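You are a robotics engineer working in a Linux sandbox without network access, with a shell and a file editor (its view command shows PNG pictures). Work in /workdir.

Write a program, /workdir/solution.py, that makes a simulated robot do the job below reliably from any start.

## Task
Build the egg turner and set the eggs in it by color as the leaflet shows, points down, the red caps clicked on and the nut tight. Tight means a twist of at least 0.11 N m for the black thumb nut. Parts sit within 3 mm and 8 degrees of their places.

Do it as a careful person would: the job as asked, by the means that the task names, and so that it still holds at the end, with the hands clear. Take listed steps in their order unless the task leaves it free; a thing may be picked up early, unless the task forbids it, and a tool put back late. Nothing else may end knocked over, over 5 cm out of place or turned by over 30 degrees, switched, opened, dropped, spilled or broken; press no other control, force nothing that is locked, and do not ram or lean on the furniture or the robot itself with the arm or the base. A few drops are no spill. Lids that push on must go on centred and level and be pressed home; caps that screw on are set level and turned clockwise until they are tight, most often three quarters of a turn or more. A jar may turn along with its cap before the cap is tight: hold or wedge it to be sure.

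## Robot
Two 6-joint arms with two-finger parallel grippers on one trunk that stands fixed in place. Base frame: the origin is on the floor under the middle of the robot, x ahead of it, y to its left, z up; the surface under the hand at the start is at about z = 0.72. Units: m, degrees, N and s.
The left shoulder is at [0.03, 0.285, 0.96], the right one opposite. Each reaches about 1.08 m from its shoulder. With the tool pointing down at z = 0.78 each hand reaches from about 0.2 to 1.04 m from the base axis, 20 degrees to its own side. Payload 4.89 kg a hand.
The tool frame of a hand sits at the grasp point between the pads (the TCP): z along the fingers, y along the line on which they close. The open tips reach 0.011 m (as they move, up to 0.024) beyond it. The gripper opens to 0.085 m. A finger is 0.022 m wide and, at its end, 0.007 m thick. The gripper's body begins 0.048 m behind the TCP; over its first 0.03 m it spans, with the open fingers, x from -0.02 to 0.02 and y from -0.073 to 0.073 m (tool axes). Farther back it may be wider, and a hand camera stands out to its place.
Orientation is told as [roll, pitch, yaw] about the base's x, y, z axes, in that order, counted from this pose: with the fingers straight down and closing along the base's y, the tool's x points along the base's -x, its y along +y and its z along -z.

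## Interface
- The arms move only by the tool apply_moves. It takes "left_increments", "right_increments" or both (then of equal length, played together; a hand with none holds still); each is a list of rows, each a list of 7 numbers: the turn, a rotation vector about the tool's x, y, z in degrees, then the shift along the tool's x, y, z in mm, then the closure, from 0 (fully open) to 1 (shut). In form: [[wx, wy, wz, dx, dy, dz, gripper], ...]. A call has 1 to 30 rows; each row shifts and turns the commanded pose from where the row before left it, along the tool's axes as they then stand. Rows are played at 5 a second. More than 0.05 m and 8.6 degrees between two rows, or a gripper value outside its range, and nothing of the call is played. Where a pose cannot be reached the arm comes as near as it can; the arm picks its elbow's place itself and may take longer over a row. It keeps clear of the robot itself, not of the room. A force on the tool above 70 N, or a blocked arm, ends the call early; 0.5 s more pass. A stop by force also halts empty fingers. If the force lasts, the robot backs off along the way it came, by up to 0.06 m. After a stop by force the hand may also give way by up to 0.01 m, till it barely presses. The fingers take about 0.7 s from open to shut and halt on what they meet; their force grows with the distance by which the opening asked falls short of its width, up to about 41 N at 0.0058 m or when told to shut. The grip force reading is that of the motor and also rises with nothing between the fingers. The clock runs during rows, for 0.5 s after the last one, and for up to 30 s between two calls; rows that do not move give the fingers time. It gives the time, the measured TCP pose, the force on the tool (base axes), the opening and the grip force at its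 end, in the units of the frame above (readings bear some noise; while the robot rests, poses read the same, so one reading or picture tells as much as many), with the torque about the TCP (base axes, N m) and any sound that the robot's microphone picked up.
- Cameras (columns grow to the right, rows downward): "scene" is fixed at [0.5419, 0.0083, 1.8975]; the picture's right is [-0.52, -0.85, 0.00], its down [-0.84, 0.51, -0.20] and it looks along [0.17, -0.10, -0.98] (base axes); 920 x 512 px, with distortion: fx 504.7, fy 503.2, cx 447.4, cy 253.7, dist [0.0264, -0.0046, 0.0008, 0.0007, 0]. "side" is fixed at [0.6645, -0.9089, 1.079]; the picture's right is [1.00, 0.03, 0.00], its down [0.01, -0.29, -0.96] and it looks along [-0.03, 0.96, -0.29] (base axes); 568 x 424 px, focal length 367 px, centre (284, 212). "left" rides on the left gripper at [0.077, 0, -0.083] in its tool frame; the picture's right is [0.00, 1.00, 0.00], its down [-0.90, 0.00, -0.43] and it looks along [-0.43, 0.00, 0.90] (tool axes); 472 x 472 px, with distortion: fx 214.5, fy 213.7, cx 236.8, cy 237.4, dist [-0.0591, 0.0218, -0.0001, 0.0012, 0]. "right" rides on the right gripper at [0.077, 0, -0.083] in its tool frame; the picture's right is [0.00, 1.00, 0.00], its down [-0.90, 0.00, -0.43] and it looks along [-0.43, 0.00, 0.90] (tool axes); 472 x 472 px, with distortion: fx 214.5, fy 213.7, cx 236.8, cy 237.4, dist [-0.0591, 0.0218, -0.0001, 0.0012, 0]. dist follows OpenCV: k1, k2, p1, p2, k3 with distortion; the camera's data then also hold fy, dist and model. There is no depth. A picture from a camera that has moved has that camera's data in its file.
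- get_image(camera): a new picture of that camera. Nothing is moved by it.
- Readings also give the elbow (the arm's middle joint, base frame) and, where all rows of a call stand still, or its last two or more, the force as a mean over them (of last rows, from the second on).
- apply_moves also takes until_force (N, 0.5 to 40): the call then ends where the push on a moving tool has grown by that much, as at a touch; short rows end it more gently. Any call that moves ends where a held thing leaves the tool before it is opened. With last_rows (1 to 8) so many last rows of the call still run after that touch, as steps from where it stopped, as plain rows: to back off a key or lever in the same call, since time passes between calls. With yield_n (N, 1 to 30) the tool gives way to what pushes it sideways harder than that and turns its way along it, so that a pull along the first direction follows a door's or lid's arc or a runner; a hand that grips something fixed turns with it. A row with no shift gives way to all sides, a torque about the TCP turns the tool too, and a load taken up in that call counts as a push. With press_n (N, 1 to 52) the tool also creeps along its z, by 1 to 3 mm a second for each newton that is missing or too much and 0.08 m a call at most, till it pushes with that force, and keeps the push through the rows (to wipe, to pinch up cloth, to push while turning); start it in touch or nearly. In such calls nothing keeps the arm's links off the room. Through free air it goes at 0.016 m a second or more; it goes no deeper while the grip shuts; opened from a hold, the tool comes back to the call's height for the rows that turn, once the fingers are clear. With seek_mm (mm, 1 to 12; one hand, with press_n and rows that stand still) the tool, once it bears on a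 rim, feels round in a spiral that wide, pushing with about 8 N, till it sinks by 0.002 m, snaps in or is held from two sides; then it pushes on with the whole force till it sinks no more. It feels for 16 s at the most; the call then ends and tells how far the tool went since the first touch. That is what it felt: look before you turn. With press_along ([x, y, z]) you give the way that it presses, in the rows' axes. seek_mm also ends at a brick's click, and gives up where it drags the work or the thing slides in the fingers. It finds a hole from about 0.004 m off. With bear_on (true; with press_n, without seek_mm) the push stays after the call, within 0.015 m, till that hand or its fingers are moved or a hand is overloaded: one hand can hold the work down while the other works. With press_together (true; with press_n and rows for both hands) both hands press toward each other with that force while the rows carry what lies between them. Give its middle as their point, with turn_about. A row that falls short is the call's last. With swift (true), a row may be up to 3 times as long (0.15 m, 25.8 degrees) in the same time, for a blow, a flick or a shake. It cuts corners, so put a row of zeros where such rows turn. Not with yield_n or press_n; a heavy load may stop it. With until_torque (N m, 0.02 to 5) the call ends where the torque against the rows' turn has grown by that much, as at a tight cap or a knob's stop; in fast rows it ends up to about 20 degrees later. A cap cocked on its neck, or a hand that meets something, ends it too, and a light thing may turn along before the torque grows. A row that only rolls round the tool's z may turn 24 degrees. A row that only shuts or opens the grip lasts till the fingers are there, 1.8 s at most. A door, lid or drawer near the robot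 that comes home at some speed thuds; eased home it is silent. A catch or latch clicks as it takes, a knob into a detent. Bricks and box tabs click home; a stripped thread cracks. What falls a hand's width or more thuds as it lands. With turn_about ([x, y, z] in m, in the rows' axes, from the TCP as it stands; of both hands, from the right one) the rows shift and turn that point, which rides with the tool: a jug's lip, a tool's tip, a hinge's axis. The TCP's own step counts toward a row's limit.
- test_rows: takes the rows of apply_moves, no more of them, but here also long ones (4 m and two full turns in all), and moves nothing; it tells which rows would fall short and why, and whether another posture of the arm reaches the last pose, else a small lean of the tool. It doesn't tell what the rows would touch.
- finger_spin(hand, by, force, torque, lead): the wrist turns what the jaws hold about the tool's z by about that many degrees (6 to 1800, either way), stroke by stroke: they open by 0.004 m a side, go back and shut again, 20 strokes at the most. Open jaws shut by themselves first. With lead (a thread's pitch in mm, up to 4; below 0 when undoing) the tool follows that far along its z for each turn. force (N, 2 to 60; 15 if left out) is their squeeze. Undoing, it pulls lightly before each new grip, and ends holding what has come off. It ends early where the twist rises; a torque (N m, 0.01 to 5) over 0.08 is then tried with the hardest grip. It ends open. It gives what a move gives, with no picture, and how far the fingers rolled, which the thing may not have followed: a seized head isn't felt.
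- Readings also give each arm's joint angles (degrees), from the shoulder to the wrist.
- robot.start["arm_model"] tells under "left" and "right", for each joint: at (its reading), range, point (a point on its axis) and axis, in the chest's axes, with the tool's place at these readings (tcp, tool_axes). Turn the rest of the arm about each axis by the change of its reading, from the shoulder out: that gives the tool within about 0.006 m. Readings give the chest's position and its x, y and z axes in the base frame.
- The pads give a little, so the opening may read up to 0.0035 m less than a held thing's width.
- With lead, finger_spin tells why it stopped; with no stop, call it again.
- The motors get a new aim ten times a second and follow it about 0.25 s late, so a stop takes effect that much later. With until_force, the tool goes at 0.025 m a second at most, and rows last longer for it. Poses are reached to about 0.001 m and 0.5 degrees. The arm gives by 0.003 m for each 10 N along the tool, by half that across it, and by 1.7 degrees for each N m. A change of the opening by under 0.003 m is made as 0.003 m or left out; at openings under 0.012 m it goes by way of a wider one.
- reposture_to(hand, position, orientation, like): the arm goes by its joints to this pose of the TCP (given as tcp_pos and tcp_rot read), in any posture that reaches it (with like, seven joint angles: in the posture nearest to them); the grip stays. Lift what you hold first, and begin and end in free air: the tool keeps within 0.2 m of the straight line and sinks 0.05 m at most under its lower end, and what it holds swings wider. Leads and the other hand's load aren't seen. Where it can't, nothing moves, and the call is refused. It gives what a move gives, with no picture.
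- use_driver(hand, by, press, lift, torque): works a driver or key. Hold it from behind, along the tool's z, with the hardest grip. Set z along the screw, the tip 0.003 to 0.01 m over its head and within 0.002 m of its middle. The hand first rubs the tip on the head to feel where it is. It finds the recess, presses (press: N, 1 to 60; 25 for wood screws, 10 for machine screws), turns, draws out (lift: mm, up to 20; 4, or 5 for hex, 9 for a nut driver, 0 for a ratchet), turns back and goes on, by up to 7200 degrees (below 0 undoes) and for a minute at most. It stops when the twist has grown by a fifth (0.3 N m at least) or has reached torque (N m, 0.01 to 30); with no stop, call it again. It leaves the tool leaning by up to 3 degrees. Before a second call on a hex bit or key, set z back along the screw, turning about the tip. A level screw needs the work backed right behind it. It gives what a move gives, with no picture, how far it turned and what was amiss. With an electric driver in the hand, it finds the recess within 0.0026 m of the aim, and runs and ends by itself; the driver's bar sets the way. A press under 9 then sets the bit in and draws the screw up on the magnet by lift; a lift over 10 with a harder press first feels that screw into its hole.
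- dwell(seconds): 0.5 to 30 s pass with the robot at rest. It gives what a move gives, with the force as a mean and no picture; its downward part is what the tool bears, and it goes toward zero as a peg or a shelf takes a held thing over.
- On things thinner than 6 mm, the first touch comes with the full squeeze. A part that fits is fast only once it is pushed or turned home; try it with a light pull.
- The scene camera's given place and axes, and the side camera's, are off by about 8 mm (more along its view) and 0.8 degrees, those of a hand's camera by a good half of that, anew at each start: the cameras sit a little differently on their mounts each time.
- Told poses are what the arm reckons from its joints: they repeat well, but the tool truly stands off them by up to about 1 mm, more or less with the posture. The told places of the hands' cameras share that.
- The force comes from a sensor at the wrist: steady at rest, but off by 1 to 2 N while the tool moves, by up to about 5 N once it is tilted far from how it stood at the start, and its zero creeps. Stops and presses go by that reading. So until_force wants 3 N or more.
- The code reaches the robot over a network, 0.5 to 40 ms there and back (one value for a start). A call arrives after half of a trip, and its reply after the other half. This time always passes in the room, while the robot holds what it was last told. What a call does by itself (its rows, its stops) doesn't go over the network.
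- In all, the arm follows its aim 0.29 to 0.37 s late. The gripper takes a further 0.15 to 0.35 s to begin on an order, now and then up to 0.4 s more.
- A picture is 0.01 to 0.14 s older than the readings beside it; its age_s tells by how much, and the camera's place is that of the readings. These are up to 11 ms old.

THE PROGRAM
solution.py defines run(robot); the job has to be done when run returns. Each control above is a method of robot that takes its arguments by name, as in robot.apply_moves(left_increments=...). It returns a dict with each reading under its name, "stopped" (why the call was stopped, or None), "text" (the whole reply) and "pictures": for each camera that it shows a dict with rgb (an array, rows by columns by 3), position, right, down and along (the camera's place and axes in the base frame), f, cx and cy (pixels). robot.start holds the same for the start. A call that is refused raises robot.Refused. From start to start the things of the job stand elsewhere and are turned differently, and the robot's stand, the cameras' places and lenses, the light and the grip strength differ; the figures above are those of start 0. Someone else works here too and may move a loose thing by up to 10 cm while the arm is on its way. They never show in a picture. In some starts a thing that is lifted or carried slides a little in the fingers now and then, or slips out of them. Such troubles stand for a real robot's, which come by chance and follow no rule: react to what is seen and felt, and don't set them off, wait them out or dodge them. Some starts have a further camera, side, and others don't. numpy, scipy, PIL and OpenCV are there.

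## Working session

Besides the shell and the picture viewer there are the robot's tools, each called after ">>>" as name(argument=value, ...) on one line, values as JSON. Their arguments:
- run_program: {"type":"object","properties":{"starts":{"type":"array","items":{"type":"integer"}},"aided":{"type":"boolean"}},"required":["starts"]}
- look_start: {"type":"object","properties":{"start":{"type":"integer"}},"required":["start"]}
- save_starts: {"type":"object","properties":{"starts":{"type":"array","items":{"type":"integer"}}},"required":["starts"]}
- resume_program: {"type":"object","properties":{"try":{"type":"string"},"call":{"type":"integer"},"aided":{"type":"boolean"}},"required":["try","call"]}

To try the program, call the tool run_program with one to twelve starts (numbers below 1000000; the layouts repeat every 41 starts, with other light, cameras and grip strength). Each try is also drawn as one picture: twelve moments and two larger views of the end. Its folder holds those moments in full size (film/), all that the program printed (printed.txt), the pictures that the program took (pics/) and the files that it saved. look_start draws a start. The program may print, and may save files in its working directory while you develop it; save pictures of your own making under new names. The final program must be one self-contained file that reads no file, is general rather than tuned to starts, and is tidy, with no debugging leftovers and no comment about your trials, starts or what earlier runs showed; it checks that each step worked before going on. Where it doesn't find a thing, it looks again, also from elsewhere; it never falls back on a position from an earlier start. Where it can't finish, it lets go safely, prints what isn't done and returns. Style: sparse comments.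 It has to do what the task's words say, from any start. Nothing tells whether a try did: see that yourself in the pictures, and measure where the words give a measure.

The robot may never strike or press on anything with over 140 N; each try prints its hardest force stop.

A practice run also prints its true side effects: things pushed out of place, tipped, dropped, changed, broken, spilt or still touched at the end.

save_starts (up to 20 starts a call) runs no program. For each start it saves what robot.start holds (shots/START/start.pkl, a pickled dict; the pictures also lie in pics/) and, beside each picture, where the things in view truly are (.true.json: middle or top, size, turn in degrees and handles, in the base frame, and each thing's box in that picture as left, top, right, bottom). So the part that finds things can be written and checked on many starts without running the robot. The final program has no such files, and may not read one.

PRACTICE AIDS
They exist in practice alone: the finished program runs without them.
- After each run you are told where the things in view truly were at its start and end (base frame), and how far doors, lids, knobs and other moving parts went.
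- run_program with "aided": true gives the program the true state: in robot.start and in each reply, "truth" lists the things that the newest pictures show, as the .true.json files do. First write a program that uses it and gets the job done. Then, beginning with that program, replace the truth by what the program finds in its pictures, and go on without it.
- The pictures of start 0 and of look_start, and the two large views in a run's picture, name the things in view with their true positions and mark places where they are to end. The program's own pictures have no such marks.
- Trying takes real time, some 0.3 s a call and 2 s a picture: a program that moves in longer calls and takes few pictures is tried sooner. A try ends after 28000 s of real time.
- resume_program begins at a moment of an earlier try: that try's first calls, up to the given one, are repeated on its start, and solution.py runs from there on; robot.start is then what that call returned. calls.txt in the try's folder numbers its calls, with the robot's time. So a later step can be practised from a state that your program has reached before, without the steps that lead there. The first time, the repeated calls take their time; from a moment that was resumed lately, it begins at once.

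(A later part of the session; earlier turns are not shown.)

```bash
cd /workdir; cat src/a_geometry.py src/b_models.py src/c_vision.py
```

```text
"""Builds the egg turner as its leaflet shows and sets the eggs in it. Lengths are in mm, angles in degrees."""
import collections
import functools
import heapq
import itertools

import cv2
import numpy as np
from scipy import linalg, ndimage
from scipy.spatial.transform import Rotation

TABLE = 720.0
X, Y, Z = np.eye(3)


# ---------------------------------------------------------------- geometry

def norm(v):
    return np.linalg.norm(v, axis=-1)


def unit(v):
    v = np.asarray(v, float)
    return v / np.maximum(norm(v), 1e-12)[..., None]


def turn(vector):
    return cv2.Rodrigues(np.radians(np.asarray(vector, float)))[0]


def turn_of(R):
    return np.degrees(Rotation.from_matrix(R).as_rotvec())


def swing(a, b):
    """The shortest turn that takes direction a to direction b, as a rotation vector."""
    axis = np.cross(a, b)
    if norm(axis) < 1e-9:
        axis = np.cross(a, X if abs(a[0]) < 0.9 else Y)
    return unit(axis) * angle(a, b)


def angle(a, b):
    return np.degrees(np.arccos(np.clip(unit(a) @ unit(b), -1, 1)))


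def wrap(a):
    return (a + 180.0) % 360.0 - 180.0


def pose(p=(0, 0, 0), R=None):
    T = np.eye(4)
    T[:3, 3] = p
    if R is not None:
        T[:3, :3] = R
    return T


def flat(x, y, z=TABLE, yaw=0.0):
    return pose((x, y, z), turn(Z * yaw))


def yaw_of(T):
    return np.degrees(np.arctan2(T[1, 0], T[0, 0]))


def inv(T):
    return pose(-T[:3, :3].T @ T[:3, 3], T[:3, :3].T)


def apply(T, P):
    return np.asarray(P, float) @ T[:3, :3].T + T[:3, 3]


def shifted(T, by):
    return pose(T[:3, 3] + by, T[:3, :3])


def raised(T, by):
    return shifted(T, Z * by)


def twist(v):
    return pose(v[:3], turn(v[3:]))


def moved(T, by):
    return pose(T[:3, 3] + by[:3], turn(by[3:]) @ T[:3, :3])


def difference(A, B):
    """The shift and turn, in the room's axes, that move B to A."""
    return np.r_[A[:3, 3] - B[:3, 3], turn_of(A[:3, :3] @ B[:3, :3].T)]


def within(A, B, distance, degrees):
    off = difference(A, B)
    return norm(off[:3]) < distance and norm(off[3:]) < degrees


def line(a, b, step):
    a, b = np.asarray(a, float), np.asarray(b, float)
    n = max(2, int(norm(b - a) / step + 0.37))
    return a + np.outer((np.arange(n) + 0.5) / n, b - a), np.tile(unit(b - a), (n, 1))


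def circle(centre, radius, step):
    n = max(12, int(2 * np.pi * radius / step + 0.37))
    a = (np.arange(n) + 0.5) * 2 * np.pi / n
    out = np.stack([np.cos(a), np.sin(a), 0 * a], 1)
    return np.asarray(centre, float) + radius * out, np.cross(Z, out)


def joined(pairs):
    return tuple(np.concatenate(column) for column in zip(*pairs))


def slab(o, d, lo, hi):
    d = np.where(np.abs(d) < 1e-9, 1e-9, d)
    a, b = (lo - o) / d, (hi - o) / d
    return np.minimum(a, b), np.maximum(a, b)


def round_span(o, D):
    """Where rays from o enter and leave the unit circle or sphere."""
    a, b = np.maximum((D * D).sum(1), 1e-12), D @ o
    root = b * b - a * (o @ o - 1)
    half = np.sqrt(np.maximum(root, 0))
    return np.where(root > 0, (-b - half) / a, np.inf), np.where(root > 0, (-b + half) / a, -np.inf)


class Box:
    def __init__(self, x, y, z, at=None):
        self.lo, self.hi = np.sort(np.array([x, y, z], float), 1).T
        self.at = np.eye(4) if at is None else at

    def hit(self, o, D):
        near, far = slab(o, D, self.lo, self.hi)
        t = near.max(1)
        return np.where((t < far.min(1)) & (t > 0), t, np.inf), np.eye(3)[near.argmax(1)]

    def edges(self, step):
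        out = []
        for k in range(3):
            for u, v in itertools.product((self.lo, self.hi), repeat=2):
                a = self.lo.copy()
                a[k - 1], a[k - 2] = u[k - 1], v[k - 2]
                b = a.copy()
                b[k] = self.hi[k]
                out.append(line(a, b, step))
        return out

    def outline(self, eye, step):
        return []

    def corners(self):
        return np.array(list(itertools.product(*zip(self.lo, self.hi))))

    def distance(self, P):
        q = np.maximum(self.lo - P, P - self.hi)
        return norm(np.maximum(q, 0)) + np.minimum(q.max(1), 0)


class Tube:
    def __init__(self, radius, z, at=None, bore=0.0, rims=None):
        self.radius, self.z, self.bore, self.rims = radius, sorted(z), bore, z if rims is None else rims
        self.at = np.eye(4) if at is None else at

    def hit(self, o, D):
        a, b = slab(o[2], D[:, 2], *self.z)
        c, d = round_span(o[:2] / self.radius, D[:, :2] / self.radius)
        t, end = np.maximum(a, c), np.minimum(b, d)
        if self.bore:
            e, f = round_span(o[:2] / self.bore, D[:, :2] / self.bore)
            t = np.where((t > e) & (t < f), f, t)
        t = np.where((t < end) & (t > 0), t, np.inf)
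        side = unit((o + D * np.minimum(t, 1e5)[:, None]) * (1, 1, 0))
        return t, np.where((t == a)[:, None], Z, side)

    def edges(self, step):
        return [circle(Z * z, r, step) for z in self.rims for r in (self.radius, self.bore) if r]

    def outline(self, eye, step):
        spread = np.arccos(min(1.0, self.radius / max(norm(eye[:2]), 1e-6)))
        spots = [self.radius * np.array([np.cos(a), np.sin(a)])
                 for a in np.arctan2(eye[1], eye[0]) + np.array([spread, -spread])]
        return [line([*s, self.z[0]], [*s, self.z[1]], step) for s in spots]

    def corners(self):
        return np.array(list(itertools.product(*[(-self.radius, self.radius)] * 2, self.z)))

    def distance(self, P):
        r = norm(P[:, :2])
        across = np.maximum(r - self.radius, self.bore - r) if self.bore else r - self.radius
        q = np.stack([across, np.maximum(self.z[0] - P[:, 2], P[:, 2] - self.z[1])], 1)
        return norm(np.maximum(q, 0)) + np.minimum(q.max(1), 0)


class Ovoid:
    """An egg about its middle, with its point toward -z."""

    def __init__(self, radius, half, taper):
        self.axes, self.taper, self.at = np.array([radius, radius, half]), taper, np.eye(4)

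    def surface(self, S):
        P = S * self.axes
        P[:, :2] *= 1 + self.taper * S[:, 2:]
        return P

    def hit(self, o, D):
        t = round_span(o / self.axes, D / self.axes)[0]
        return np.where(t > 0, t, np.inf), unit(o + D * np.minimum(t, 1e5)[:, None])

    def corners(self):
        return np.array(list(itertools.product((-1, 1), repeat=3))) * self.axes

    def rim(self, eye, count=72):
        """Points of the outline as seen from eye, with the outward normals there."""
        w = unit(eye / self.axes)
        around = circle((0, 0, 0), 1.0, 2 * np.pi / count)[0] @ turn(swing(Z, w)).T
        low, high = np.full(count, -0.6), np.full(count, 1.3)
        for _ in range(11):
            mid = (low + high) / 2
            S = around * np.cos(mid)[:, None] + np.outer(np.sin(mid), w)
            P, k = self.surface(S), 1 + self.taper * S[:, 2]
            N = S / self.axes
            N[:, :2] /= k[:, None]
            N[:, 2] -= (1 - S[:, 2] ** 2) * self.taper / (k * self.axes[2])
            facing = ((eye - P) * N).sum(1) > 0
            low, high = np.where(facing, low, mid), np.where(facing, mid, high)
        return P, unit(N)

    def distance(self, P):
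        k = 1 + self.taper * np.clip(P[:, 2:] / self.axes[2], -1, 1)
        S = np.hstack([P[:, :2] / k, P[:, 2:]]) / self.axes
        r = np.maximum(norm(S), 1e-6)
        return r * (r - 1) / np.maximum(norm(S / self.axes), 1e-9)


class Shape:
    """A body made of solids. Marks are edges on its surface that no solid has, such as holes."""

    def __init__(self, solids, marks=(), step=2.0):
        self.solids, self.step = solids, step
        self.backs = [inv(s.at) for s in solids]
        self.round = solids[0] if isinstance(solids[0], Ovoid) else None
        if self.round:
            self.points = self.round.surface(unit(np.random.default_rng(0).normal(size=(400, 3))))
        else:
            pairs = [(apply(s.at, P), T @ s.at[:3, :3].T) for s in solids for P, T in s.edges(step)]
            self.points, self.tangents = joined(pairs + list(marks))
            self.marked = np.arange(len(self.points)) >= sum(len(P) for P, _ in pairs)
        self.lo, self.hi = self.points.min(0) - 0.5, self.points.max(0) + 0.5
        self.centre = np.zeros(3) if self.round else (self.lo + self.hi) / 2
        self.radius = norm(self.points - self.centre).max() + 1
        self.few, self.recent = self.points[::max(1, len(self.points) // 200)], []

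    def hit(self, o, D):
        best, normal = np.full(len(D), np.inf), np.zeros_like(D)
        for solid, back in zip(self.solids, self.backs):
            t, n = solid.hit(apply(back, o), D @ back[:3, :3].T)
            nearer = t < best
            best[nearer], normal[nearer] = t[nearer], n[nearer] @ back[:3, :3]
        return best, normal

    def distance(self, P):
        return np.min([s.distance(apply(b, P)) for s, b in zip(self.solids, self.backs)], 0)

    def edges(self, eye):
        """The edge points seen from eye, the outward direction across each, and whether it is on the outline."""
        for earlier, edges in self.recent:
            if norm(eye - earlier) < 0.015 * norm(eye):
                return edges
        self.recent = [(eye, self.trace(eye))] + self.recent[:30]
        return self.recent[0][1]

    def trace(self, eye):
        if self.round:
            P, M = self.round.rim(eye)
            return P, M, np.ones(len(P), bool)
        sides = [(apply(s.at, P), T @ s.at[:3, :3].T) for s, b in zip(self.solids, self.backs)
                 for P, T in s.outline(apply(b, eye), self.step)]
        P, T = joined([(self.points, self.tangents)] + sides)
        M, far = unit(np.cross(T, P - eye)), norm(P - eye)
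        (ta, na), (tb, nb) = (self.hit(eye, unit(P + 0.1 * s * M - eye)) for s in (1, -1))
        nearest = np.minimum(ta, tb)
        marked = np.r_[self.marked, np.zeros(len(P) - len(self.marked), bool)]
        outer = np.isinf(ta) != np.isinf(tb)
        crease = (np.abs((na * nb).sum(1)) < 0.8) | (np.maximum(ta, tb) > far + 4)
        grazing = np.arange(len(P)) >= len(self.marked)
        seen = (nearest > far - 0.8 - 2 * grazing) & (nearest < far + 4) & (outer | crease | marked)
        return P[seen], np.where((ta < tb)[:, None], -M, M)[seen], outer[seen]


# ---------------------------------------------------------------- the things

SLOTS = (-35.0, 35.0, 105.0)
EGG_ORDER = ("white", "blue", "brown")
LINK_X, POCKET_Y, RING_X = 75.0, -105.0, 37.0
MOTOR_SEAT, CRADLE_SEAT, TRUNNION, PIN_TOP, STUD_TOP, BAR_SEAT, BAR_TOP = 8.0, 20.0, 35.0, 64.0, 76.0, 66.0, 74.0
EGG_IN_RING, EGG_IN_CUP = 22.6, 38.3
CUPS = [(x, y) for x in (-75.0, 0.0, 75.0) for y in (-37.5, 37.5)]
OPEN = 85.3


def frame_shape():
    solids = [Box((-94.4, 94.4), (-141.8, 141.8), (2.5, 6.4))]
    ends = np.r_[-65.2, np.add.outer(SLOTS, (-4.7, 4.7)).ravel(), 135.2].reshape(-1, 2)
    for s in (1, -1):
        solids += [Box((s * 79.6, s * 88.1), (-65.2, 135.2), (6.4, 51))]
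        solids += [Box((s * 79.6, s * 88.1), end, (51, 62)) for end in ends]
        solids += [Box(LINK_X + s * np.array([15.6, 19]), POCKET_Y + np.array([-24, 24]), (6.4, 22)),
                   Box(LINK_X + np.array([-15.6, 15.6]), POCKET_Y + s * np.array([20.6, 24]), (6.4, 22))]
    return Shape(solids, step=3.0)


def cradle_shape():
    solids = [Box((-15, 15), (-7, 7), (0, 8)), Tube(3, (45, PIN_TOP), pose(X * LINK_X))]
    for s in (1, -1):
        solids += [Tube(23, (0, 8), pose(X * s * RING_X), bore=17), Box((s * 59, s * 72), (-7, 7), (0, 8)),
                   Box((s * 72, s * 78), (-9, 9), (0, 45)), Tube(3.5, (s * 78, s * 94), pose(Z * TRUNNION, turn(Y * 90)))]
    return Shape(solids)


def finger_drop(opening):
    """How much farther the pads stand out than when the jaws are wide open."""
    return np.sqrt(57.5 ** 2 - (opening / 2 - 5.65) ** 2) - 44


def pad_boxes(opening):
    h, d = opening / 2, finger_drop(opening)
    return [Box((-9.7, 9.7), (s * (h - 0.35), s * (h + 7.85)), (d - 26.5, d + 11.05)) for s in (1, -1)]


@functools.lru_cache(None)
def gripper_shape(opening):
    h, d = opening / 2, finger_drop(opening)
    solids = pad_boxes(opening) + [Box((-21, 21), (-38, 38), (-98, -53)), Tube(40, (-190, -96))]
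    crank = np.array([0, 30.6, -83.5])
    knuckle = crank + turn(X * (37.8 - 1.04 * h)) @ Y * 31.8
    for s in (1, -1):
        solids += [Box((-8, 8), (s * (h + 7), s * (h + 14)), (d - 27, d - 6)),
                   Box((-14, 14), (s * (h + 2), s * (h + 31)), (d - 46, d - 26))]
        for a, b, half in (((0, 13.2, -77.5), (0, h + 7.5, d - 33.5), 19.5), (knuckle, (0, h + 25.5, d - 40), 14),
                           (crank, knuckle, 14)):
            a, b = np.multiply([a, b], (1, s, 1))
            solids.append(Box((-half, half), (-6.8, 6.8), (-6, norm(b - a) + 6), pose(a, turn(swing(Z, b - a)))))
    return Shape(solids, step=4.0)


class Kind:
    """Period is the turn after which it looks the same (0: round); rests are the ways it can lie, and from its tips
    it sinks into a more upright one; above steel it has not its own colour; slant is how far off level (as a sine)
    the jaws may close on it."""

    def __init__(self, name, shape, colour, period, rests=(), tips=(), steel=np.inf):
        self.name, self.shape, self.colour, self.period, self.steel = name, shape, colour, period, steel
        self.rests, self.tips = ([pose(Z * -(shape.points @ R[2]).min(), R) for R in map(turn, turns)]
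                                 for turns in (((0, 0, 0), *rests), tips))
        self.slant = 0.52 if shape.round else 0.76
        if not shape.round:
            self.rests[0] = np.eye(4)


EGG_SHAPE = Shape([Ovoid(21.4, 28.5, 0.07)])
PADS = Kind("pads", Shape(pad_boxes(OPEN), step=1.0), "black", 180)
TOP = Kind("table top", Shape([Box((-400, 400), (-600, 600), (-30, 0))], step=50.0), "wood", 180)
FRAME = Kind("frame", frame_shape(), "white", 180)
LEAFLET = Kind("leaflet", Shape([Box((0, 9), (-205, 205), (0, 300), pose(R=turn(Y * 30))),
                                 Box((5, 180), (-205, 205), (0, 3))], step=8.0), "white", 360)
BOARD = Kind("egg board", Shape([Box((-110, 110), (-72, 72), (0, 8))]
                                + [Tube(24, (8, 24), pose((x, y, 0)), bore=18) for x, y in CUPS], step=3.0), "board", 180)
CRADLE = Kind("cradle", cradle_shape(), "yellow", 180, [X * 110.7, X * -110.7], [X * 43, X * -43, X * 137, X * -137], 45.1)
MOTOR = Kind("motor", Shape([Box((-19.5, 19.5), (-14.4, 14.4), (0, 51.7)), Tube(11, (51.7, 57.6), rims=(57.6,)),
                             Tube(3, (57.6, STUD_TOP), rims=(STUD_TOP,))], step=1.5),
             "black", 180, [X * 90, Y * 90], steel=51.8)
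BAR = Kind("link bar", Shape([Box((-114, 114), (-7, 7), (0, 7)), Box((-20, 20), (-3, 3), (7, 22))],
                             [circle((x, 0, 7), 3.75, 1.2) for x in (-105, -35, 35, 105)]), "navy", 180, [X * 90])
CAP = Kind("cap", Shape([Tube(7.8, (0, 12.5)), Tube(4.8, (12.5, 15.6), rims=(15.6,))], [circle((0, 0, 0), 3, 1.0)], step=1.0),
           "red", 0, [Y * 90, Y * 180])
< truncated lines 381-455 >
...self.camera.wood = (self.camera.wood + wood[:2]) / 2
        return tints - wood.astype(np.float32)

    def colour(self, name):
        """For each pixel, how likely it shows that colour."""
        if not self.maps:
            a, b, light = np.moveaxis(self.tints, 2, 0)
            costs = np.array([((a - ta) ** 2 + (b - tb) ** 2) / spread ** 2
                              + ((light - np.clip(light, low, high)) / 0.2) ** 2
                              for ta, tb, spread, low, high in TINTS.values()])
            odds = np.exp((costs.min(0) - costs) / 3)
            self.maps = dict(zip(TINTS, odds / odds.sum(0)))
            self.maps["white"] = self.maps["grey"] * np.clip((light + 0.8) / 0.7, 0, 1)
            self.maps["black"] = self.maps["grey"] * np.clip((0.4 - light) / 0.6, 0, 1)
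            self.maps["any"] = 1 - self.maps["wood"]
            warmth = cv2.GaussianBlur(a + 0.35 * b + 0.05 * light, (0, 0), 1.0)
            self.maps["brown"] = self.maps["wood"] * np.clip(warmth / 0.11, 0, 1)
        return self.maps[name]

    def pixels(self, P):
        """Pixels of points given in the camera's frame."""
        x, y = (P[:, :2] / np.maximum(P[:, 2:], 1e-3)).T
        k1, k2, p1, p2, k3 = self.dist
        r = np.minimum(x * x + y * y, 4.0)
        gain = 1 + r * (k1 + r * (k2 + r * k3))
        bent = np.stack([x * gain + 2 * p1 * x * y + p2 * (r + 2 * x * x),
                         y * gain + 2 * p2 * x * y + p1 * (r + 2 * y * y)], 1)
        return bent * self.f + self.c

    def project(self, P):
        return self.pixels(apply(inv(self.at), np.atleast_2d(P)))

    def rays(self, uv):
        K = np.array([[self.f[0], 0, self.c[0]], [0, self.f[1], self.c[1]], [0, 0, 1]])
        q = cv2.undistortPoints(np.asarray(uv, float).reshape(-1, 1, 2), K, self.dist)[:, 0]
        return unit(np.c_[q, np.ones(len(q))]) @ self.at[:3, :3].T

    def inside(self, uv, margin=4):
        return ((uv > margin) & (uv < self.size - 1 - margin)).all(-1)

    def cover(self, things, grow=1):
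        """A half-size picture of the distance to the nearest of the gripper and the things."""
        width, height = self.size // 2
        depth = np.full((height, width), 1e4, np.float32)
        for shape, at in [(gripper_shape(round(self.opening)), self.tool)] + [(t.shape, t.at) for t in things]:
            key = (id(shape), np.round(inv(self.at) @ at, 4).tobytes())
            if key not in self.depths:
                self.depths = dict(list(self.depths.items())[-40:])
                self.depths[key] = self.depth_of(shape, at, width, height)
            depth = np.minimum(depth, self.depths[key])
        return cv2.erode(depth, np.ones((2 * grow + 1,) * 2, np.uint8))

    def depth_of(self, shape, at, width, height):
        depth = np.full((height, width), 1e4, np.float32)
        for solid, back in zip(shape.solids, shape.backs):
            P = apply(inv(self.at) @ at @ solid.at, solid.corners())
            if P[:, 2].max() < 1:
                continue
            uv = self.pixels(P) / 2
            lo = np.clip(uv.min(0) - 4, 0, (width, height)).astype(int) if P[:, 2].min() > 1 else (0, 0)
            hi = np.clip(uv.max(0) + 5, 0, (width, height)).astype(int) if P[:, 2].min() > 1 else (width, height)
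            window = depth[lo[1]:hi[1], lo[0]:hi[0]]
            if window.size:
                local = back @ inv(at)
                D = self.rays(2 * np.dstack(np.meshgrid(range(lo[0], hi[0]), range(lo[1], hi[1]))))
                t = solid.hit(apply(local, self.eye), D @ local[:3, :3].T)[0]
                np.minimum(window, t.reshape(window.shape), out=window, casting="unsafe")
        return depth

    def shows(self, P, cover):
        """Which points of the room are in the picture and not hidden, and their pixels."""
        local = apply(inv(self.at), P)
        uv = self.pixels(local)
        free = sample(cover, uv / 2, cv2.INTER_NEAREST) > norm(local) - 2.5
        return free & self.inside(uv) & (local[:, 2] > 20), uv


def sample(image, uv, how=cv2.INTER_LINEAR):
    uv = np.asarray(uv, np.float32)
    grid = uv.reshape(-1, 2)
    grid = np.vstack([grid, np.zeros((256 - len(grid) % 256, 2), np.float32)]).reshape(-1, 256, 2)
    out = cv2.remap(image, grid, None, how, borderMode=cv2.BORDER_REPLICATE)
    return out.reshape(-1, *image.shape[2:])[:uv.size // 2].reshape(*uv.shape[:-1], *image.shape[2:])


class Edges:
    """A thing's edges in one view, each paired with the picture's edge nearest across it."""

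    def __init__(self, view, thing, cover, reach):
        self.view, back = view, inv(view.at)
        reach = round(2 * reach) / 2
        P, M, outer = thing.shape.edges(apply(inv(thing.at), view.eye))
        self.count = outer.sum()
        keep = (outer | (reach < 3)) & view.shows(apply(thing.at, P), cover)[0]
        self.points, self.outer = P[keep], outer[keep]
        self.tinted = self.outer & (self.points[:, 2] < thing.kind.steel)
        P, M = apply(back @ thing.at, self.points), M[keep] @ (back @ thing.at)[:3, :3].T
        uv = view.pixels(P)
        along = unit(view.pixels(P + 0.2 * unit(np.cross(M, P))) - uv)
        n = np.stack([-along[:, 1], along[:, 0]], 1)
        n *= np.sign(((view.pixels(P + 0.2 * M) - uv) * n).sum(1))[:, None]
        t = np.arange(-reach - 2, reach + 2.01, 0.5)
        grid = uv[:, None] + t[:, None] * n[:, None]
        profile = sum(sample(view.image, grid + s * along[:, None]) for s in (-0.8, 0, 0.8)) / 3
        slope = 2 * norm(ndimage.gaussian_filter1d(profile, 1.2, axis=1, order=1, mode="nearest"))
        slope *= 120 / (profile.mean((1, 2))[:, None] + 40)
        own = sample(view.colour(thing.kind.colour), grid)
        step = own[:, :-8] - own[:, 8:]
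        if thing.kind.colour == "brown":
            step = np.maximum(step, 0.2 * sample(view.colour("wood"), grid[:, :-8]))
        peak = (slope[:, 4:-4] >= slope[:, 3:-5]) & (slope[:, 4:-4] > slope[:, 5:-3])
        score = np.sqrt(slope[:, 4:-4]) * peak * np.exp(-0.5 * (t[4:-4] / reach) ** 2)
        score *= np.where(self.tinted[:, None], np.clip(step, 0.1, 1), 1)
        rows, k = np.arange(len(P)), score.argmax(1)
        a, b, c = (slope[rows, k + j] for j in (3, 4, 5))
        self.offset = t[k + 4] + 0.25 * np.clip((a - c) / np.minimum(a - 2 * b + c, -1e-6), -1, 1)
        self.found, self.normal = uv + self.offset[:, None] * n, n
        self.strength, self.step = b * (score[rows, k] > 0), step[rows, k]
        self.weight = np.clip(self.strength / 8 - 0.2, 0, 1) * np.where(self.tinted, np.clip(2 * self.step, 0.3, 1), 0.5)
        self.weight *= np.minimum(1, thing.shape.step * view.f[0] / norm(P) / 1.5)
        self.scale = np.full(len(P), max(0.35, reach / 4))

    def terms(self, at):
        """Misses in pixels, and their rates for shifts and turns of the thing (room axes) and of the camera."""
        view = self.view
        W = apply(at, self.points)
        P = apply(inv(view.at), W)
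        uv = view.pixels(P)
        g = np.stack([((view.pixels(P + 0.01 * e) - uv) * self.normal).sum(1) * 100 for e in (X, Y, Z)], 1)
        G = g @ view.at[:3, :3].T
        return (((uv - self.found) * self.normal).sum(1), np.hstack([G, np.radians(np.cross(W - at[:3, 3], G))]),
                -np.hstack([g, np.radians(np.cross(P, g))]))


def robust_step(J, miss, weight, prior, gone, scale):
    step = np.zeros(len(gone))
    for _ in range(6):
        w = weight / (1 + ((miss + J @ step) / scale) ** 2)
        H = (J.T * w) @ J + prior
        step = -np.linalg.solve(H, (J.T * w) @ miss + prior @ gone)
    return step, H


def stiffness(give, axes=np.eye(3)):
    both = np.kron(np.eye(2), axes)
    return both @ np.diag(1 / np.asarray(give, float) ** 2) @ both.T


FLAT = stiffness((30, 30, 0.3, 0.02, 0.02, 30))
LOOSE = stiffness((30, 30, 30, 40, 40, 40))


def reach_in(view, thing, doubt):
    return float(np.clip(doubt * view.f[0] / norm(thing.middle - view.eye), 1.5, 14))


def doubts(doubt):
    return [*np.geomspace(doubt, 1.0, int(np.log(doubt) / 0.45) + 2), 0.8]


class Fit:
    """Moves a copy of the thing, about doubt off, till its edges lie on those in the pictures. Blur makes outlines
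    swell or shrink a little, which is fitted along."""

    def __init__(self, thing, views, prior, doubt, covers):
        self.thing, gone = Thing(thing.kind, thing.at), np.zeros(7)
        prior = linalg.block_diag(prior, 1 / 0.2 ** 2)
        for off in doubts(doubt):
            self.edges = [Edges(v, self.thing, c, reach_in(v, thing, off)) for v, c in zip(views, covers)]
            miss, J, _ = joined(e.terms(self.at) for e in self.edges)
            weight, scale, outer = joined((e.weight, e.scale, e.outer) for e in self.edges)
            miss, J = miss + gone[6] * outer, np.c_[J, outer]
            step, H = robust_step(J, miss, weight, prior, gone, scale)
            self.thing.at, gone = moved(self.at, step[:6]), gone + step
        miss += J @ step
        tinted, contrast, strength = joined((e.tinted, e.step, e.strength) for e in self.edges)
        good = np.exp(-0.5 * (miss / 0.7) ** 2) * np.clip(strength / 3 - 0.5, 0, 1)
        self.seen = sum(e.outer.sum() / max(e.count, 1) for e in self.edges)
        self.sharp = good[tinted].sum() / (tinted.sum() + 3)
        self.score = (good * np.clip(contrast / 0.35, 0, 1))[tinted].sum() / (tinted.sum() + 3)
        self.cost = weight @ np.log1p((miss / 0.35) ** 2) / max(weight.sum(), 1e-6)

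    @property
    def at(self):
        return self.thing.at


def calibrate(camera, views, frame):
    """Finds how the camera sits, from the frame and the open pads in views at several rolls. Gives the frame's fit."""
    frame, gone = Thing(frame.kind, frame.at), np.zeros(12)
    prior = np.diag(1 / np.array([30, 30, 0.3, 0.01, 0.01, 30, 6, 6, 6, 0.6, 0.6, 0.6]) ** 2)
    gone[2:5] = frame.at[2, 3] - TABLE, *swing(Z, frame.at[:3, 2])[:2]
    gone[6:] = *camera.fix[:3, 3], *turn_of(camera.fix[:3, :3])
    for off in (14, 12, 9, 6, 4, 2.5, 1.5, 1, 1):
        terms = []
        for view in views:
            cover = view.cover([], 2 + 2 * (off > 6))
            edges = Edges(view, frame, cover, reach_in(view, frame, off))
            terms.append((*edges.terms(frame.at), edges.weight, edges.scale))
            if off < 3:
                pads = Edges(view, Thing(PADS, view.tool), np.full_like(cover, 1e4), 1.5 * off)
                miss, J, K = pads.terms(view.tool)
                terms.append((miss, 0 * J, K, 0.4 * pads.weight * pads.outer * (pads.points[:, 2] > -8), pads.scale))
        miss, J, K, weight, scale = joined(terms)
        step = robust_step(np.hstack([J, K]), miss, weight, prior, gone, scale)[0]
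        frame.at, camera.fix, gone = moved(frame.at, step[:6]), camera.fix @ twist(step[6:]), gone + step
    return Fit(frame, views, FLAT, 1.5, [view.cover([]) for view in views])


class Sweep:
    """The views laid onto level planes over a patch of the table, in which to look for a kind of thing."""

    def __init__(self, views, things, lo, hi, cell=3.0):
        self.views, self.lo, self.cell = views, np.asarray(lo, float), cell
        self.xy = np.dstack(np.meshgrid(*(np.arange(a, b, cell) for a, b in zip(lo, hi)), indexing="ij"))
        self.covers, self.planes = [v.cover(things, 2) for v in views], {}

    def layer(self, colour, z):
        """The mean and the least of that colour over the views, less a half; zero where nothing is seen."""
        shape = self.xy.shape[:2]
        if z not in self.planes:
            P = np.c_[self.xy.reshape(-1, 2), np.full(np.prod(shape), TABLE + z)]
            self.planes[z] = [(seen.reshape(shape) * (300 / norm(P - v.eye).reshape(shape)).astype(np.float32) ** 2,
                               uv.reshape(*shape, 2).astype(np.float32))
                              for v, cover in zip(self.views, self.covers) for seen, uv in [v.shows(P, cover)]]
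        weights = np.array([w for w, _ in self.planes[z]])
        values = np.array([cv2.remap(v.colour(colour), uv, None, cv2.INTER_LINEAR) - 0.5
                           for v, (_, uv) in zip(self.views, self.planes[z])])
        total = weights.sum(0)
        least = np.where(weights > 0, values, 0.5).min(0) * (total > 0)
        return ((weights * values).sum(0) / (total + 1e-6)).astype(np.float32), least.astype(np.float32)

    def within(self, corners):
        mask = np.zeros(self.xy.shape[:2], np.uint8)
        cv2.fillConvexPoly(mask, np.round((corners - self.lo)[:, ::-1] / self.cell).astype(np.int32), 1)
        return mask > 0

    def stencil(self, kind, at, z, rim):
        n = int((kind.shape.radius + norm(apply(at, kind.shape.centre)[:2]) + rim) / self.cell) + 2
        xy = np.dstack(np.meshgrid(*[np.arange(-n, n + 1) * self.cell] * 2, indexing="ij")).reshape(-1, 2)
        P = apply(inv(at), np.c_[xy, np.full(len(xy), z)])
        d = kind.shape.distance(P).reshape(2 * n + 1, -1)
        inner = (d < 0.1) & (P[:, 2] < kind.steel).reshape(d.shape)
        gap = cv2.distanceTransform((d >= 0.1).astype(np.uint8), cv2.DIST_L2, 3)
        return inner.astype(np.float32), ((gap > 0) & (gap <= rim / self.cell)).astype(np.float32)

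    def search(self, kind, rests, heights, count, where=None, rim=9.0, span=None, colour=None):
        """The likeliest poses, turned within the span if one is given, best first, each with its match from -1 to 1."""
        layers = [self.layer(colour or kind.colour, z) for z in heights]
        best, poses, which = np.full(self.xy.shape[:2], -2, np.float32), [], np.zeros(self.xy.shape[:2], int)
        for rest in rests:
            stencils = [self.stencil(kind, rest, z, rim) for z in heights]
            inner, outer = (sum(s[k].sum() for s in stencils) for k in (0, 1))
            period = kind.period if abs(rest[2, 2]) > 0.9 else 360
            for yaw in np.arange(*((0, period or 1) if span is None else span), np.clip(600 / kind.shape.radius, 4, 30)):
                score = 0
                for (mean, least), (a, b) in zip(layers, stencils):
                    if a.any():
                        spin = cv2.getRotationMatrix2D((len(a) // 2,) * 2, float(yaw), 1)
                        a, b = (cv2.warpAffine(k, spin, k.shape) for k in (a / inner, b / outer))
                        score = score + cv2.filter2D(mean, -1, a, borderType=cv2.BORDER_CONSTANT) \
                            - cv2.filter2D(least, -1, b, borderType=cv2.BORDER_CONSTANT)
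                which[score > best], best = len(poses), np.maximum(best, score)
                poses.append(flat(0, 0, TABLE, yaw) @ rest)
        if where is not None:
            best[~where] = -2
        apart = 2 * int(min(kind.shape.radius, 30) * 0.8 / self.cell) + 1
        peaks = np.argwhere((best == ndimage.maximum_filter(best, apart)) & (best > 0.1))
        peaks = sorted(map(tuple, peaks), key=lambda p: -best[p])[:count]
        return [(Thing(kind, shifted(poses[which[p]], (*self.xy[p], 0))), float(best[p])) for p in peaks]
```

```bash
cd /workdir; cat src/e_scene.py
```

```text
# ---------------------------------------------------------------- what is on the table

# Per kind: how many there are, the heights at which it is looked for, and the least score of a true match.
LOOKS = {BOARD: (1, (6, 20), 0.3), CRADLE: (3, (6, 40), 0.26), BAR: (1, (6,), 0.4), MOTOR: (1, (20, 40), 0.35),
         CAP: (3, (10,), 0.42), **{kind: (2, (20, 40), 0.48) for kind in EGGS}, NUT: (1, (10,), 0.53)}
LEAST = {FRAME: 0.3, **{kind: look[2] for kind, look in LOOKS.items()}}
HALF_TURN = flat(0, 0, 0, 180)
UPSIDE_DOWN = pose(R=turn(X * 180))
NEAR = stiffness((1.5, 1.5, 1.5, 3, 3, 3))


def pin_shows(at, views, covers):
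    """How clearly a steel pin stands at the +x end of a cradle in that pose."""
    P = apply(at, [(LINK_X, 0, z) for z in np.linspace(50, PIN_TOP - 1, 8)])
    total = count = 0
    for view, cover in zip(views, covers):
        seen, uv = view.shows(P, cover)
        across = np.cross(at[:3, 2], unit(P[0] - view.eye))
        across = unit(across + 0.1 * at[:3, 1] * np.sign(across @ at[:3, 1])) * 6.5
        own, left, right = (sample(view.tints, view.project(P + s * across)) * (1, 1, 0.4) for s in (0, 1, -1))
        steel = 1 - np.maximum(sample(view.colour("yellow"), uv), sample(view.colour("wood"), uv) * 0.7)
        weight = seen / norm(P - view.eye) ** 2
        total, count = total + weight @ (steel * np.minimum(norm(own - left), norm(own - right))), count + weight.sum()
    return total / count if count else None


def pin_first(at, views, covers):
    """Turns a cradle's pose round if its pin shows at the other end."""
    here, there = (pin_shows(T, views, covers) for T in (at, at @ HALF_TURN))
    return at @ HALF_TURN if (0.06 if there is None else there) > (0.4 if here is None else here) else at


def best_fit(thing, views, prior, doubt, covers):
    """Fits a thing; if that turns out poor, also from starts around its pose."""
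    fit = Fit(thing, views, prior, doubt, covers)
    give = 1 / np.sqrt(np.linalg.eigvalsh(prior[:3, :3]))
    starts = []
    if fit.sharp < 0.65 and give[0] > 2:
        loose = np.linalg.eigh(prior[:3, :3])[1].T[give > 2][:2]
        starts = [shifted(thing.at, way * doubt) for way in np.vstack([loose, -loose])]
    if fit.sharp < 0.8 and thing.kind is MOTOR and prior is FLAT and thing.lean < 20:
        starts += [fit.at @ flat(0, 0, 0, yaw) for yaw in range(30, 180, 30)]
    for at in starts:
        other = Fit(Thing(thing.kind, at), views, prior, doubt, covers)
        fit = other if other.score + other.sharp > fit.score + fit.sharp + 0.06 else fit
    return fit


def rough_score(seed, views, covers):
    """How well a thing fits each view on its own, as the cameras disagree till they are calibrated."""
    prior = stiffness((30, 30, 5, 0.8, 0.8, 30))
    fits = [Fit(seed, [v], prior, 16, [c]) for v, c in zip(views, covers) if v.shows(seed.points, c)[0].mean() > 0.4]
    return sum(fit.score * fit.seen for fit in fits) / (sum(fit.seen for fit in fits) + 0.3)


def fit_egg(seed, views, doubt, covers):
    """Tries an egg as it was seeded and, unless that fits well upright, lying every way and both ways round."""
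    first = Fit(seed, views, LOOSE, doubt + 4, covers)
    if first.score < 0.12 or (first.score > 0.65 and first.thing.lean < 12):
        return first
    starts = [pose(first.at[:3, 3], turn(Z * yaw) @ turn(Y * 80)) for yaw in (0, 60, 120)]
    fits = [first] + [Fit(Thing(seed.kind, at), views, LOOSE, 7, covers) for at in starts]
    at = max(fits, key=lambda f: f.score).at
    fits = [Fit(Thing(seed.kind, T), views, LOOSE, 2.5, covers) for T in (at, at @ UPSIDE_DOWN)]
    return min(fits, key=lambda f: f.cost + 0.1 * (f.thing.lean > 150))


def tumbled(kind, views, things, around, count=10):
    """Seeds for a thing that may lie in any way near a place: poses that fill the room where all views show its
    colour, found by climbing from many random ones."""
    shape, cell, rng = kind.shape, 4.0, np.random.default_rng(0)
    lo = np.r_[around[:2] - shape.radius - 110, TABLE - cell / 2]
    size = np.ceil(np.r_[[2 * shape.radius + 220] * 2, 160] / cell).astype(int)
    P = lo + cell * np.indices(size).reshape(3, -1).T
    votes = np.zeros(len(P))
    for view in views:
        seen, uv = view.shows(P, view.cover(things))
        fresh = sample(view.cover([t for t in things if t.kind.colour == kind.colour], 2), uv / 2) > 5e3
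        value = sample(view.colour(kind.colour), uv) - 0.4
        votes += seen * np.where(value > 0, value * fresh, 2 * value) / len(views)
    votes[P[:, 2] < TABLE] = -1
    likely = np.flatnonzero(votes > 0.15)
    for thing in things:
        votes[likely[thing.distance(P[likely]) < 0]] = -0.3
    likely = likely[votes[likely] > 0.15]
    if len(likely) < 5:
        return []
    field = ndimage.gaussian_filter(votes.reshape(size), 0.6)
    body = rng.uniform(shape.lo, shape.hi, (3000, 3))
    body = body[(shape.distance(body) < 0) & (body[:, 2] < kind.steel)][:60] - shape.centre

    def fill(p, R):
        index = ((p[:, None] + np.einsum("nij,kj->nki", R, body) - lo) / cell + 0.5).astype(int)
        return field[tuple(np.moveaxis(np.clip(index, 0, size - 1), 2, 0))].mean(1)

    R = Rotation.from_quat(rng.normal(size=(20000, 4)) * np.where(rng.random((20000, 1)) < 0.5, 1, (0.2, 0.2, 1, 1)))
    p = P[rng.choice(likely, len(R))] - R.apply(body[rng.integers(len(body), size=len(R))])
    R = R.as_matrix()
    value = fill(p, R)
    p, R, value = (each[np.argsort(-value)[:400]] for each in (p, R, value))
    for spread in np.geomspace(5, 0.7, 120):
        w = rng.normal(size=p.shape) * spread / (np.maximum(body.var(0).sum() - body.var(0), 25) ** 0.5 * 1.5)
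        q, S = p + rng.normal(size=p.shape) * spread * 0.7, R @ Rotation.from_rotvec(w).as_matrix()
        new = fill(q, S)
        better = new > value
        p[better], R[better], value[better] = q[better], S[better], new[better]
    seeds = []
    for k in np.argsort(-value):
        at = pose(p[k] - R[k] @ shape.centre, R[k])
        if value[k] > 0.05 and len(seeds) < count and not any(alike(kind, at, t.at, 8, 25) for t in seeds):
            seeds.append(Thing(kind, at))
    return seeds


def alike(kind, A, B, distance, degrees):
    """Whether two poses of a thing look the same."""
    if norm(apply(A, kind.shape.centre) - apply(B, kind.shape.centre)) > distance:
        return False
    if not kind.period:
        return angle(A[:3, 2], B[:3, 2]) < degrees
    return any(within(A @ T, B, np.inf, degrees) for T in (np.eye(4), HALF_TURN))


class Scene:
    def __init__(self):
        self.things, self.blocked = [], []
        self.table = self.frame = self.leaflet = None

    def of(self, kind):
        return [t for t in self.things if t.kind is kind and not t.lost]

    def besides(self, *things):
        return [t for t in self.things if not t.lost and t not in things]

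    def covers(self, views, *things):
        return [view.cover(self.besides(*things)) for view in views]

    def on_table(self, p, margin=0.0):
        return cv2.pointPolygonTest(self.table, (float(p[0]), float(p[1])), True) >= margin

    def move(self, thing, at):
        """Notes a new pose for a thing, and for all that sits in it."""
        thing.at = at
        if thing.base:
            thing.seat = inv(thing.base.at) @ at
        for rider in self.things:
            if rider.base is thing:
                rider.at = at @ rider.seat

    def find_frame(self, views):
        sweep = Sweep(views, [], (300, -600), (1300, 900), 8.0)
        seeds = [Thing(FRAME, t.at @ flip) for t, _ in sweep.search(FRAME, FRAME.rests, (3, 20, 40), 6, rim=24)
                 for flip in (np.eye(4), HALF_TURN)]
        score, seed = max(((rough_score(t, views, sweep.covers), t) for t in seeds), key=lambda p: p[0], default=(0, None))
        self.things = [Fit(seed, views, FLAT, 16, sweep.covers).thing] if score > 0.55 else []
        self.frame = next(iter(self.things), None)
        return self.frame

    def calibrate(self, camera, views):
        """Calibrates a camera on the frame, which from afar looks much the same either way round. False if what
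        was taken for the frame doesn't bear that out."""
        fit = calibrate(camera, views, self.frame)
        turned = Fit(Thing(FRAME, fit.at @ HALF_TURN), views, FLAT, 3, self.covers(views, self.frame))
        if turned.score > fit.score:
            fit = calibrate(camera, views, turned.thing)
        self.frame.at = fit.at
        return fit.score > 0.5

    def follow(self, base, views):
        """Finds the frame or the board again, with all that sits in it, in case it has been moved."""
        old, best = base.at, Fit(base, views, FLAT, 8, self.covers(views, base))
        if best.sharp < 0.7:
            others = [t for t in self.besides(base) if t.base is not base]
            sweep = Sweep(views, others, old[:2, 3] - 340, old[:2, 3] + 340, 6.0)
            near = norm(sweep.xy - old[:2, 3]) < 170
            seeds = [pair for yaw in yaw_of(old) + np.arange(-45, 45, 10)
                     for pair in sweep.search(base.kind, base.kind.rests, (3,), 2, near, 18, (yaw, yaw + 10), "any")]
            for seed, _ in sorted(seeds, key=lambda pair: -pair[1])[:8]:
                self.move(base, Fit(seed, views, FLAT, 16, sweep.covers).at)
                best = max(best, Fit(base, views, FLAT, 3, self.covers(views, base)), key=lambda fit: fit.score)
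        found = best.score > LEAST[base.kind] and best.seen > 0.4
        self.move(base, best.at if found else old)
        return found

    def find_table(self, views):
        """Finds the table top under the frame, and the leaflet that stands on it. False if no such top shows."""
        middle = self.frame.middle[:2]
        sweep = Sweep(views, self.besides(), middle - (800, 1100), middle + (800, 1100), 6.0)
        tops = sweep.search(TOP, [np.eye(4)], (-0.1,), 1, norm(sweep.xy - middle) < 400, 24, (-8, 9))
        if not tops:
            return False
        corners = TOP.shape.hi * [(1, 1, 0), (-1, 1, 0), (-1, -1, 0), (1, -1, 0)]
        self.table = apply(tops[0][0].at, corners)[:, :2].astype(np.float32)
        seeds = sweep.search(LEAFLET, LEAFLET.rests, (6,), 5, sweep.within(self.table), 18, (-40, 41))
        best = max((Fit(t, views, FLAT, 25, sweep.covers) for t, _ in seeds), key=lambda f: f.score, default=None)
        if best and best.score > 0.3:
            self.leaflet = best.thing
            self.things.append(self.leaflet)
        return True

    def match(self, seed, views, covers, prior=FLAT, doubt=6):
        """The best fit near a seed, in the views that show it from nearest."""
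        order = sorted(range(len(views)), key=lambda k: norm(views[k].eye - seed.middle)
                       + 1000 * (views[k].shows(seed.points, covers[k])[0].mean() < 0.4))
        views, covers = ([each[k] for k in order[:4]] for each in (views, covers))
        if seed.kind in EGGS:
            return fit_egg(seed, views, doubt, covers)
        fit = best_fit(seed, views, prior, doubt, covers) if prior is FLAT else Fit(seed, views, prior, doubt, covers)
        if seed.kind is CRADLE:
            fit.thing.at = pin_first(fit.at, views, covers)
        flipped = Thing(seed.kind, fit.at @ pose(2 * seed.shape.centre) @ UPSIDE_DOWN)
        if seed.kind is NUT and fit.thing.lean > 120:
            fit.thing = flipped
        if seed.kind is CAP and prior is not NEAR:
            fit = max(fit, Fit(flipped, views, prior, 1.5, covers), key=lambda f: f.score - 0.08 * (f.thing.lean > 120))
        return fit

    def missing(self):
        return [kind for kind, (count, _, _) in LOOKS.items() if len(self.of(kind)) < count]

    def gather(self, views, around=None, hints=()):
        """Looks for whatever is missing, all over the table or around one place. Hints are things as they may lie."""
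        lo, hi = self.table.min(0) - 20, self.table.max(0) + 20
        if around is not None:
            lo, hi = around[:2] - 260, around[:2] + 260
        sweep = Sweep(views, self.besides(), lo, hi)
        for kind in self.missing():
            least, fits = LEAST[kind], []
            for found in self.candidates(kind, sweep, around, hints):
                fits = sorted(fits + found, key=lambda pair: -pair[0].score * pair[1])
                self.accept(fits, least if around is None else max(least, 0.6))
                if kind not in self.missing():
                    break
            self.accept(fits, least)

    def candidates(self, kind, sweep, around, hints):
        """Batches of fits, each with how well its seed matched, from the likeliest ways of lying to the oddest."""
        views, covers = sweep.views, self.covers(sweep.views)
        yield [(self.match(t, views, covers, NEAR, 3), 1.0) for t in hints if t.kind is kind]
        for rests in filter(None, (kind.rests[:1], [] if kind in EGGS else kind.rests[1:])):
            count = LOOKS[kind][0] - len(self.of(kind)) + 4
            seeds = [(self.supported(t), value) for t, value in
                     sweep.search(kind, rests, LOOKS[kind][1], count, sweep.within(self.table)) if value > 0.25]
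            yield [(self.match(t, views, covers), value) for t, value in seeds if not self.taken(t)]
            covers = self.covers(views)
        if around is not None and kind is not BOARD:
            seeds = tumbled(kind, views, self.besides(), around, 4 if kind in EGGS else 12)
            yield [(self.match(t, views, covers, LOOSE, 8), 1.0) for t in seeds]

    def accept(self, fits, least):
        for fit, _ in fits:
            thing = fit.thing
            if thing.kind in self.missing() and fit.score >= least and fit.seen > 0.5 and not self.taken(thing):
                self.add(thing)

    def supported(self, seed):
        """Lifts a seed onto the board or the frame's plate, or an egg into the cup under it."""
        for board in self.of(BOARD) if seed.kind in EGGS else ():
            for cup in apply(board.at, [(*xy, EGG_IN_CUP) for xy in CUPS]):
                if norm((cup - seed.middle)[:2]) < 20:
                    return Thing(seed.kind, pose(cup))
        for base in [self.frame] + self.of(BOARD):
            if base.distance(np.array([[*seed.middle[:2], TABLE + 4]]))[0] < 0:
                return Thing(seed.kind, raised(seed.at, base.shape.solids[0].hi[2]))
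        return seed

    def taken(self, thing):
        """Whether a thing can't be there: off the table, in it, in mid-air, or where a known thing is."""
        points, kind = thing.points, thing.kind
        low = points[:, 2].min() - TABLE
        near = [t for t in self.besides() if norm(t.middle - thing.middle) < t.shape.radius + thing.shape.radius]
        if not self.on_table(thing.middle) or low < -5 or min([low] + [t.distance(points).min() for t in near]) > 9:
            return True
        for other in near:
            if other.kind in (CRADLE, MOTOR) and kind in (CAP, NUT) and low > BAR_SEAT:
                continue
            inside = other.distance(thing.middle[None])[0] < min(13, 0.3 * (kind.shape.hi - kind.shape.lo).min())
            if (inside and kind is not CRADLE) or (other.distance(points) < -1).mean() > 0.08 \
                    or (other.kind is kind and alike(kind, other.at, thing.at, 12, 20)):
                return True
        return False

    def add(self, thing):
        lost = [t for t in self.things if t.lost and t.kind is thing.kind]
        if lost:
            at, thing = thing.at, min(lost, key=lambda t: norm(t.middle - thing.middle))
            thing.lost, thing.base = False, None
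            self.move(thing, at)
        else:
            self.things.append(thing)
        for board in self.of(BOARD) if thing.kind in EGGS else ():
            if norm(apply(board.at, [(*xy, EGG_IN_CUP) for xy in CUPS]) - thing.middle).min() < 8:
                thing.base, thing.seat = board, inv(board.at) @ thing.at

    def refit(self, thing, views, prior, doubt):
        """Trims the pose of a thing to close views. False if it doesn't show there, None if they can't tell."""
        covers = self.covers(views, thing)
        fit = best_fit(thing, views, prior, doubt, covers)
        if fit.seen < 0.1:
            return None
        if fit.sharp < (0.45 if fit.score > 0.6 * LEAST[thing.kind] else 0.6):
            return None if thing.kind is BOARD and fit.score > 0.1 else False
        self.move(thing, pin_first(fit.at, views, covers) if thing.kind is CRADLE else fit.at)
        return True
```

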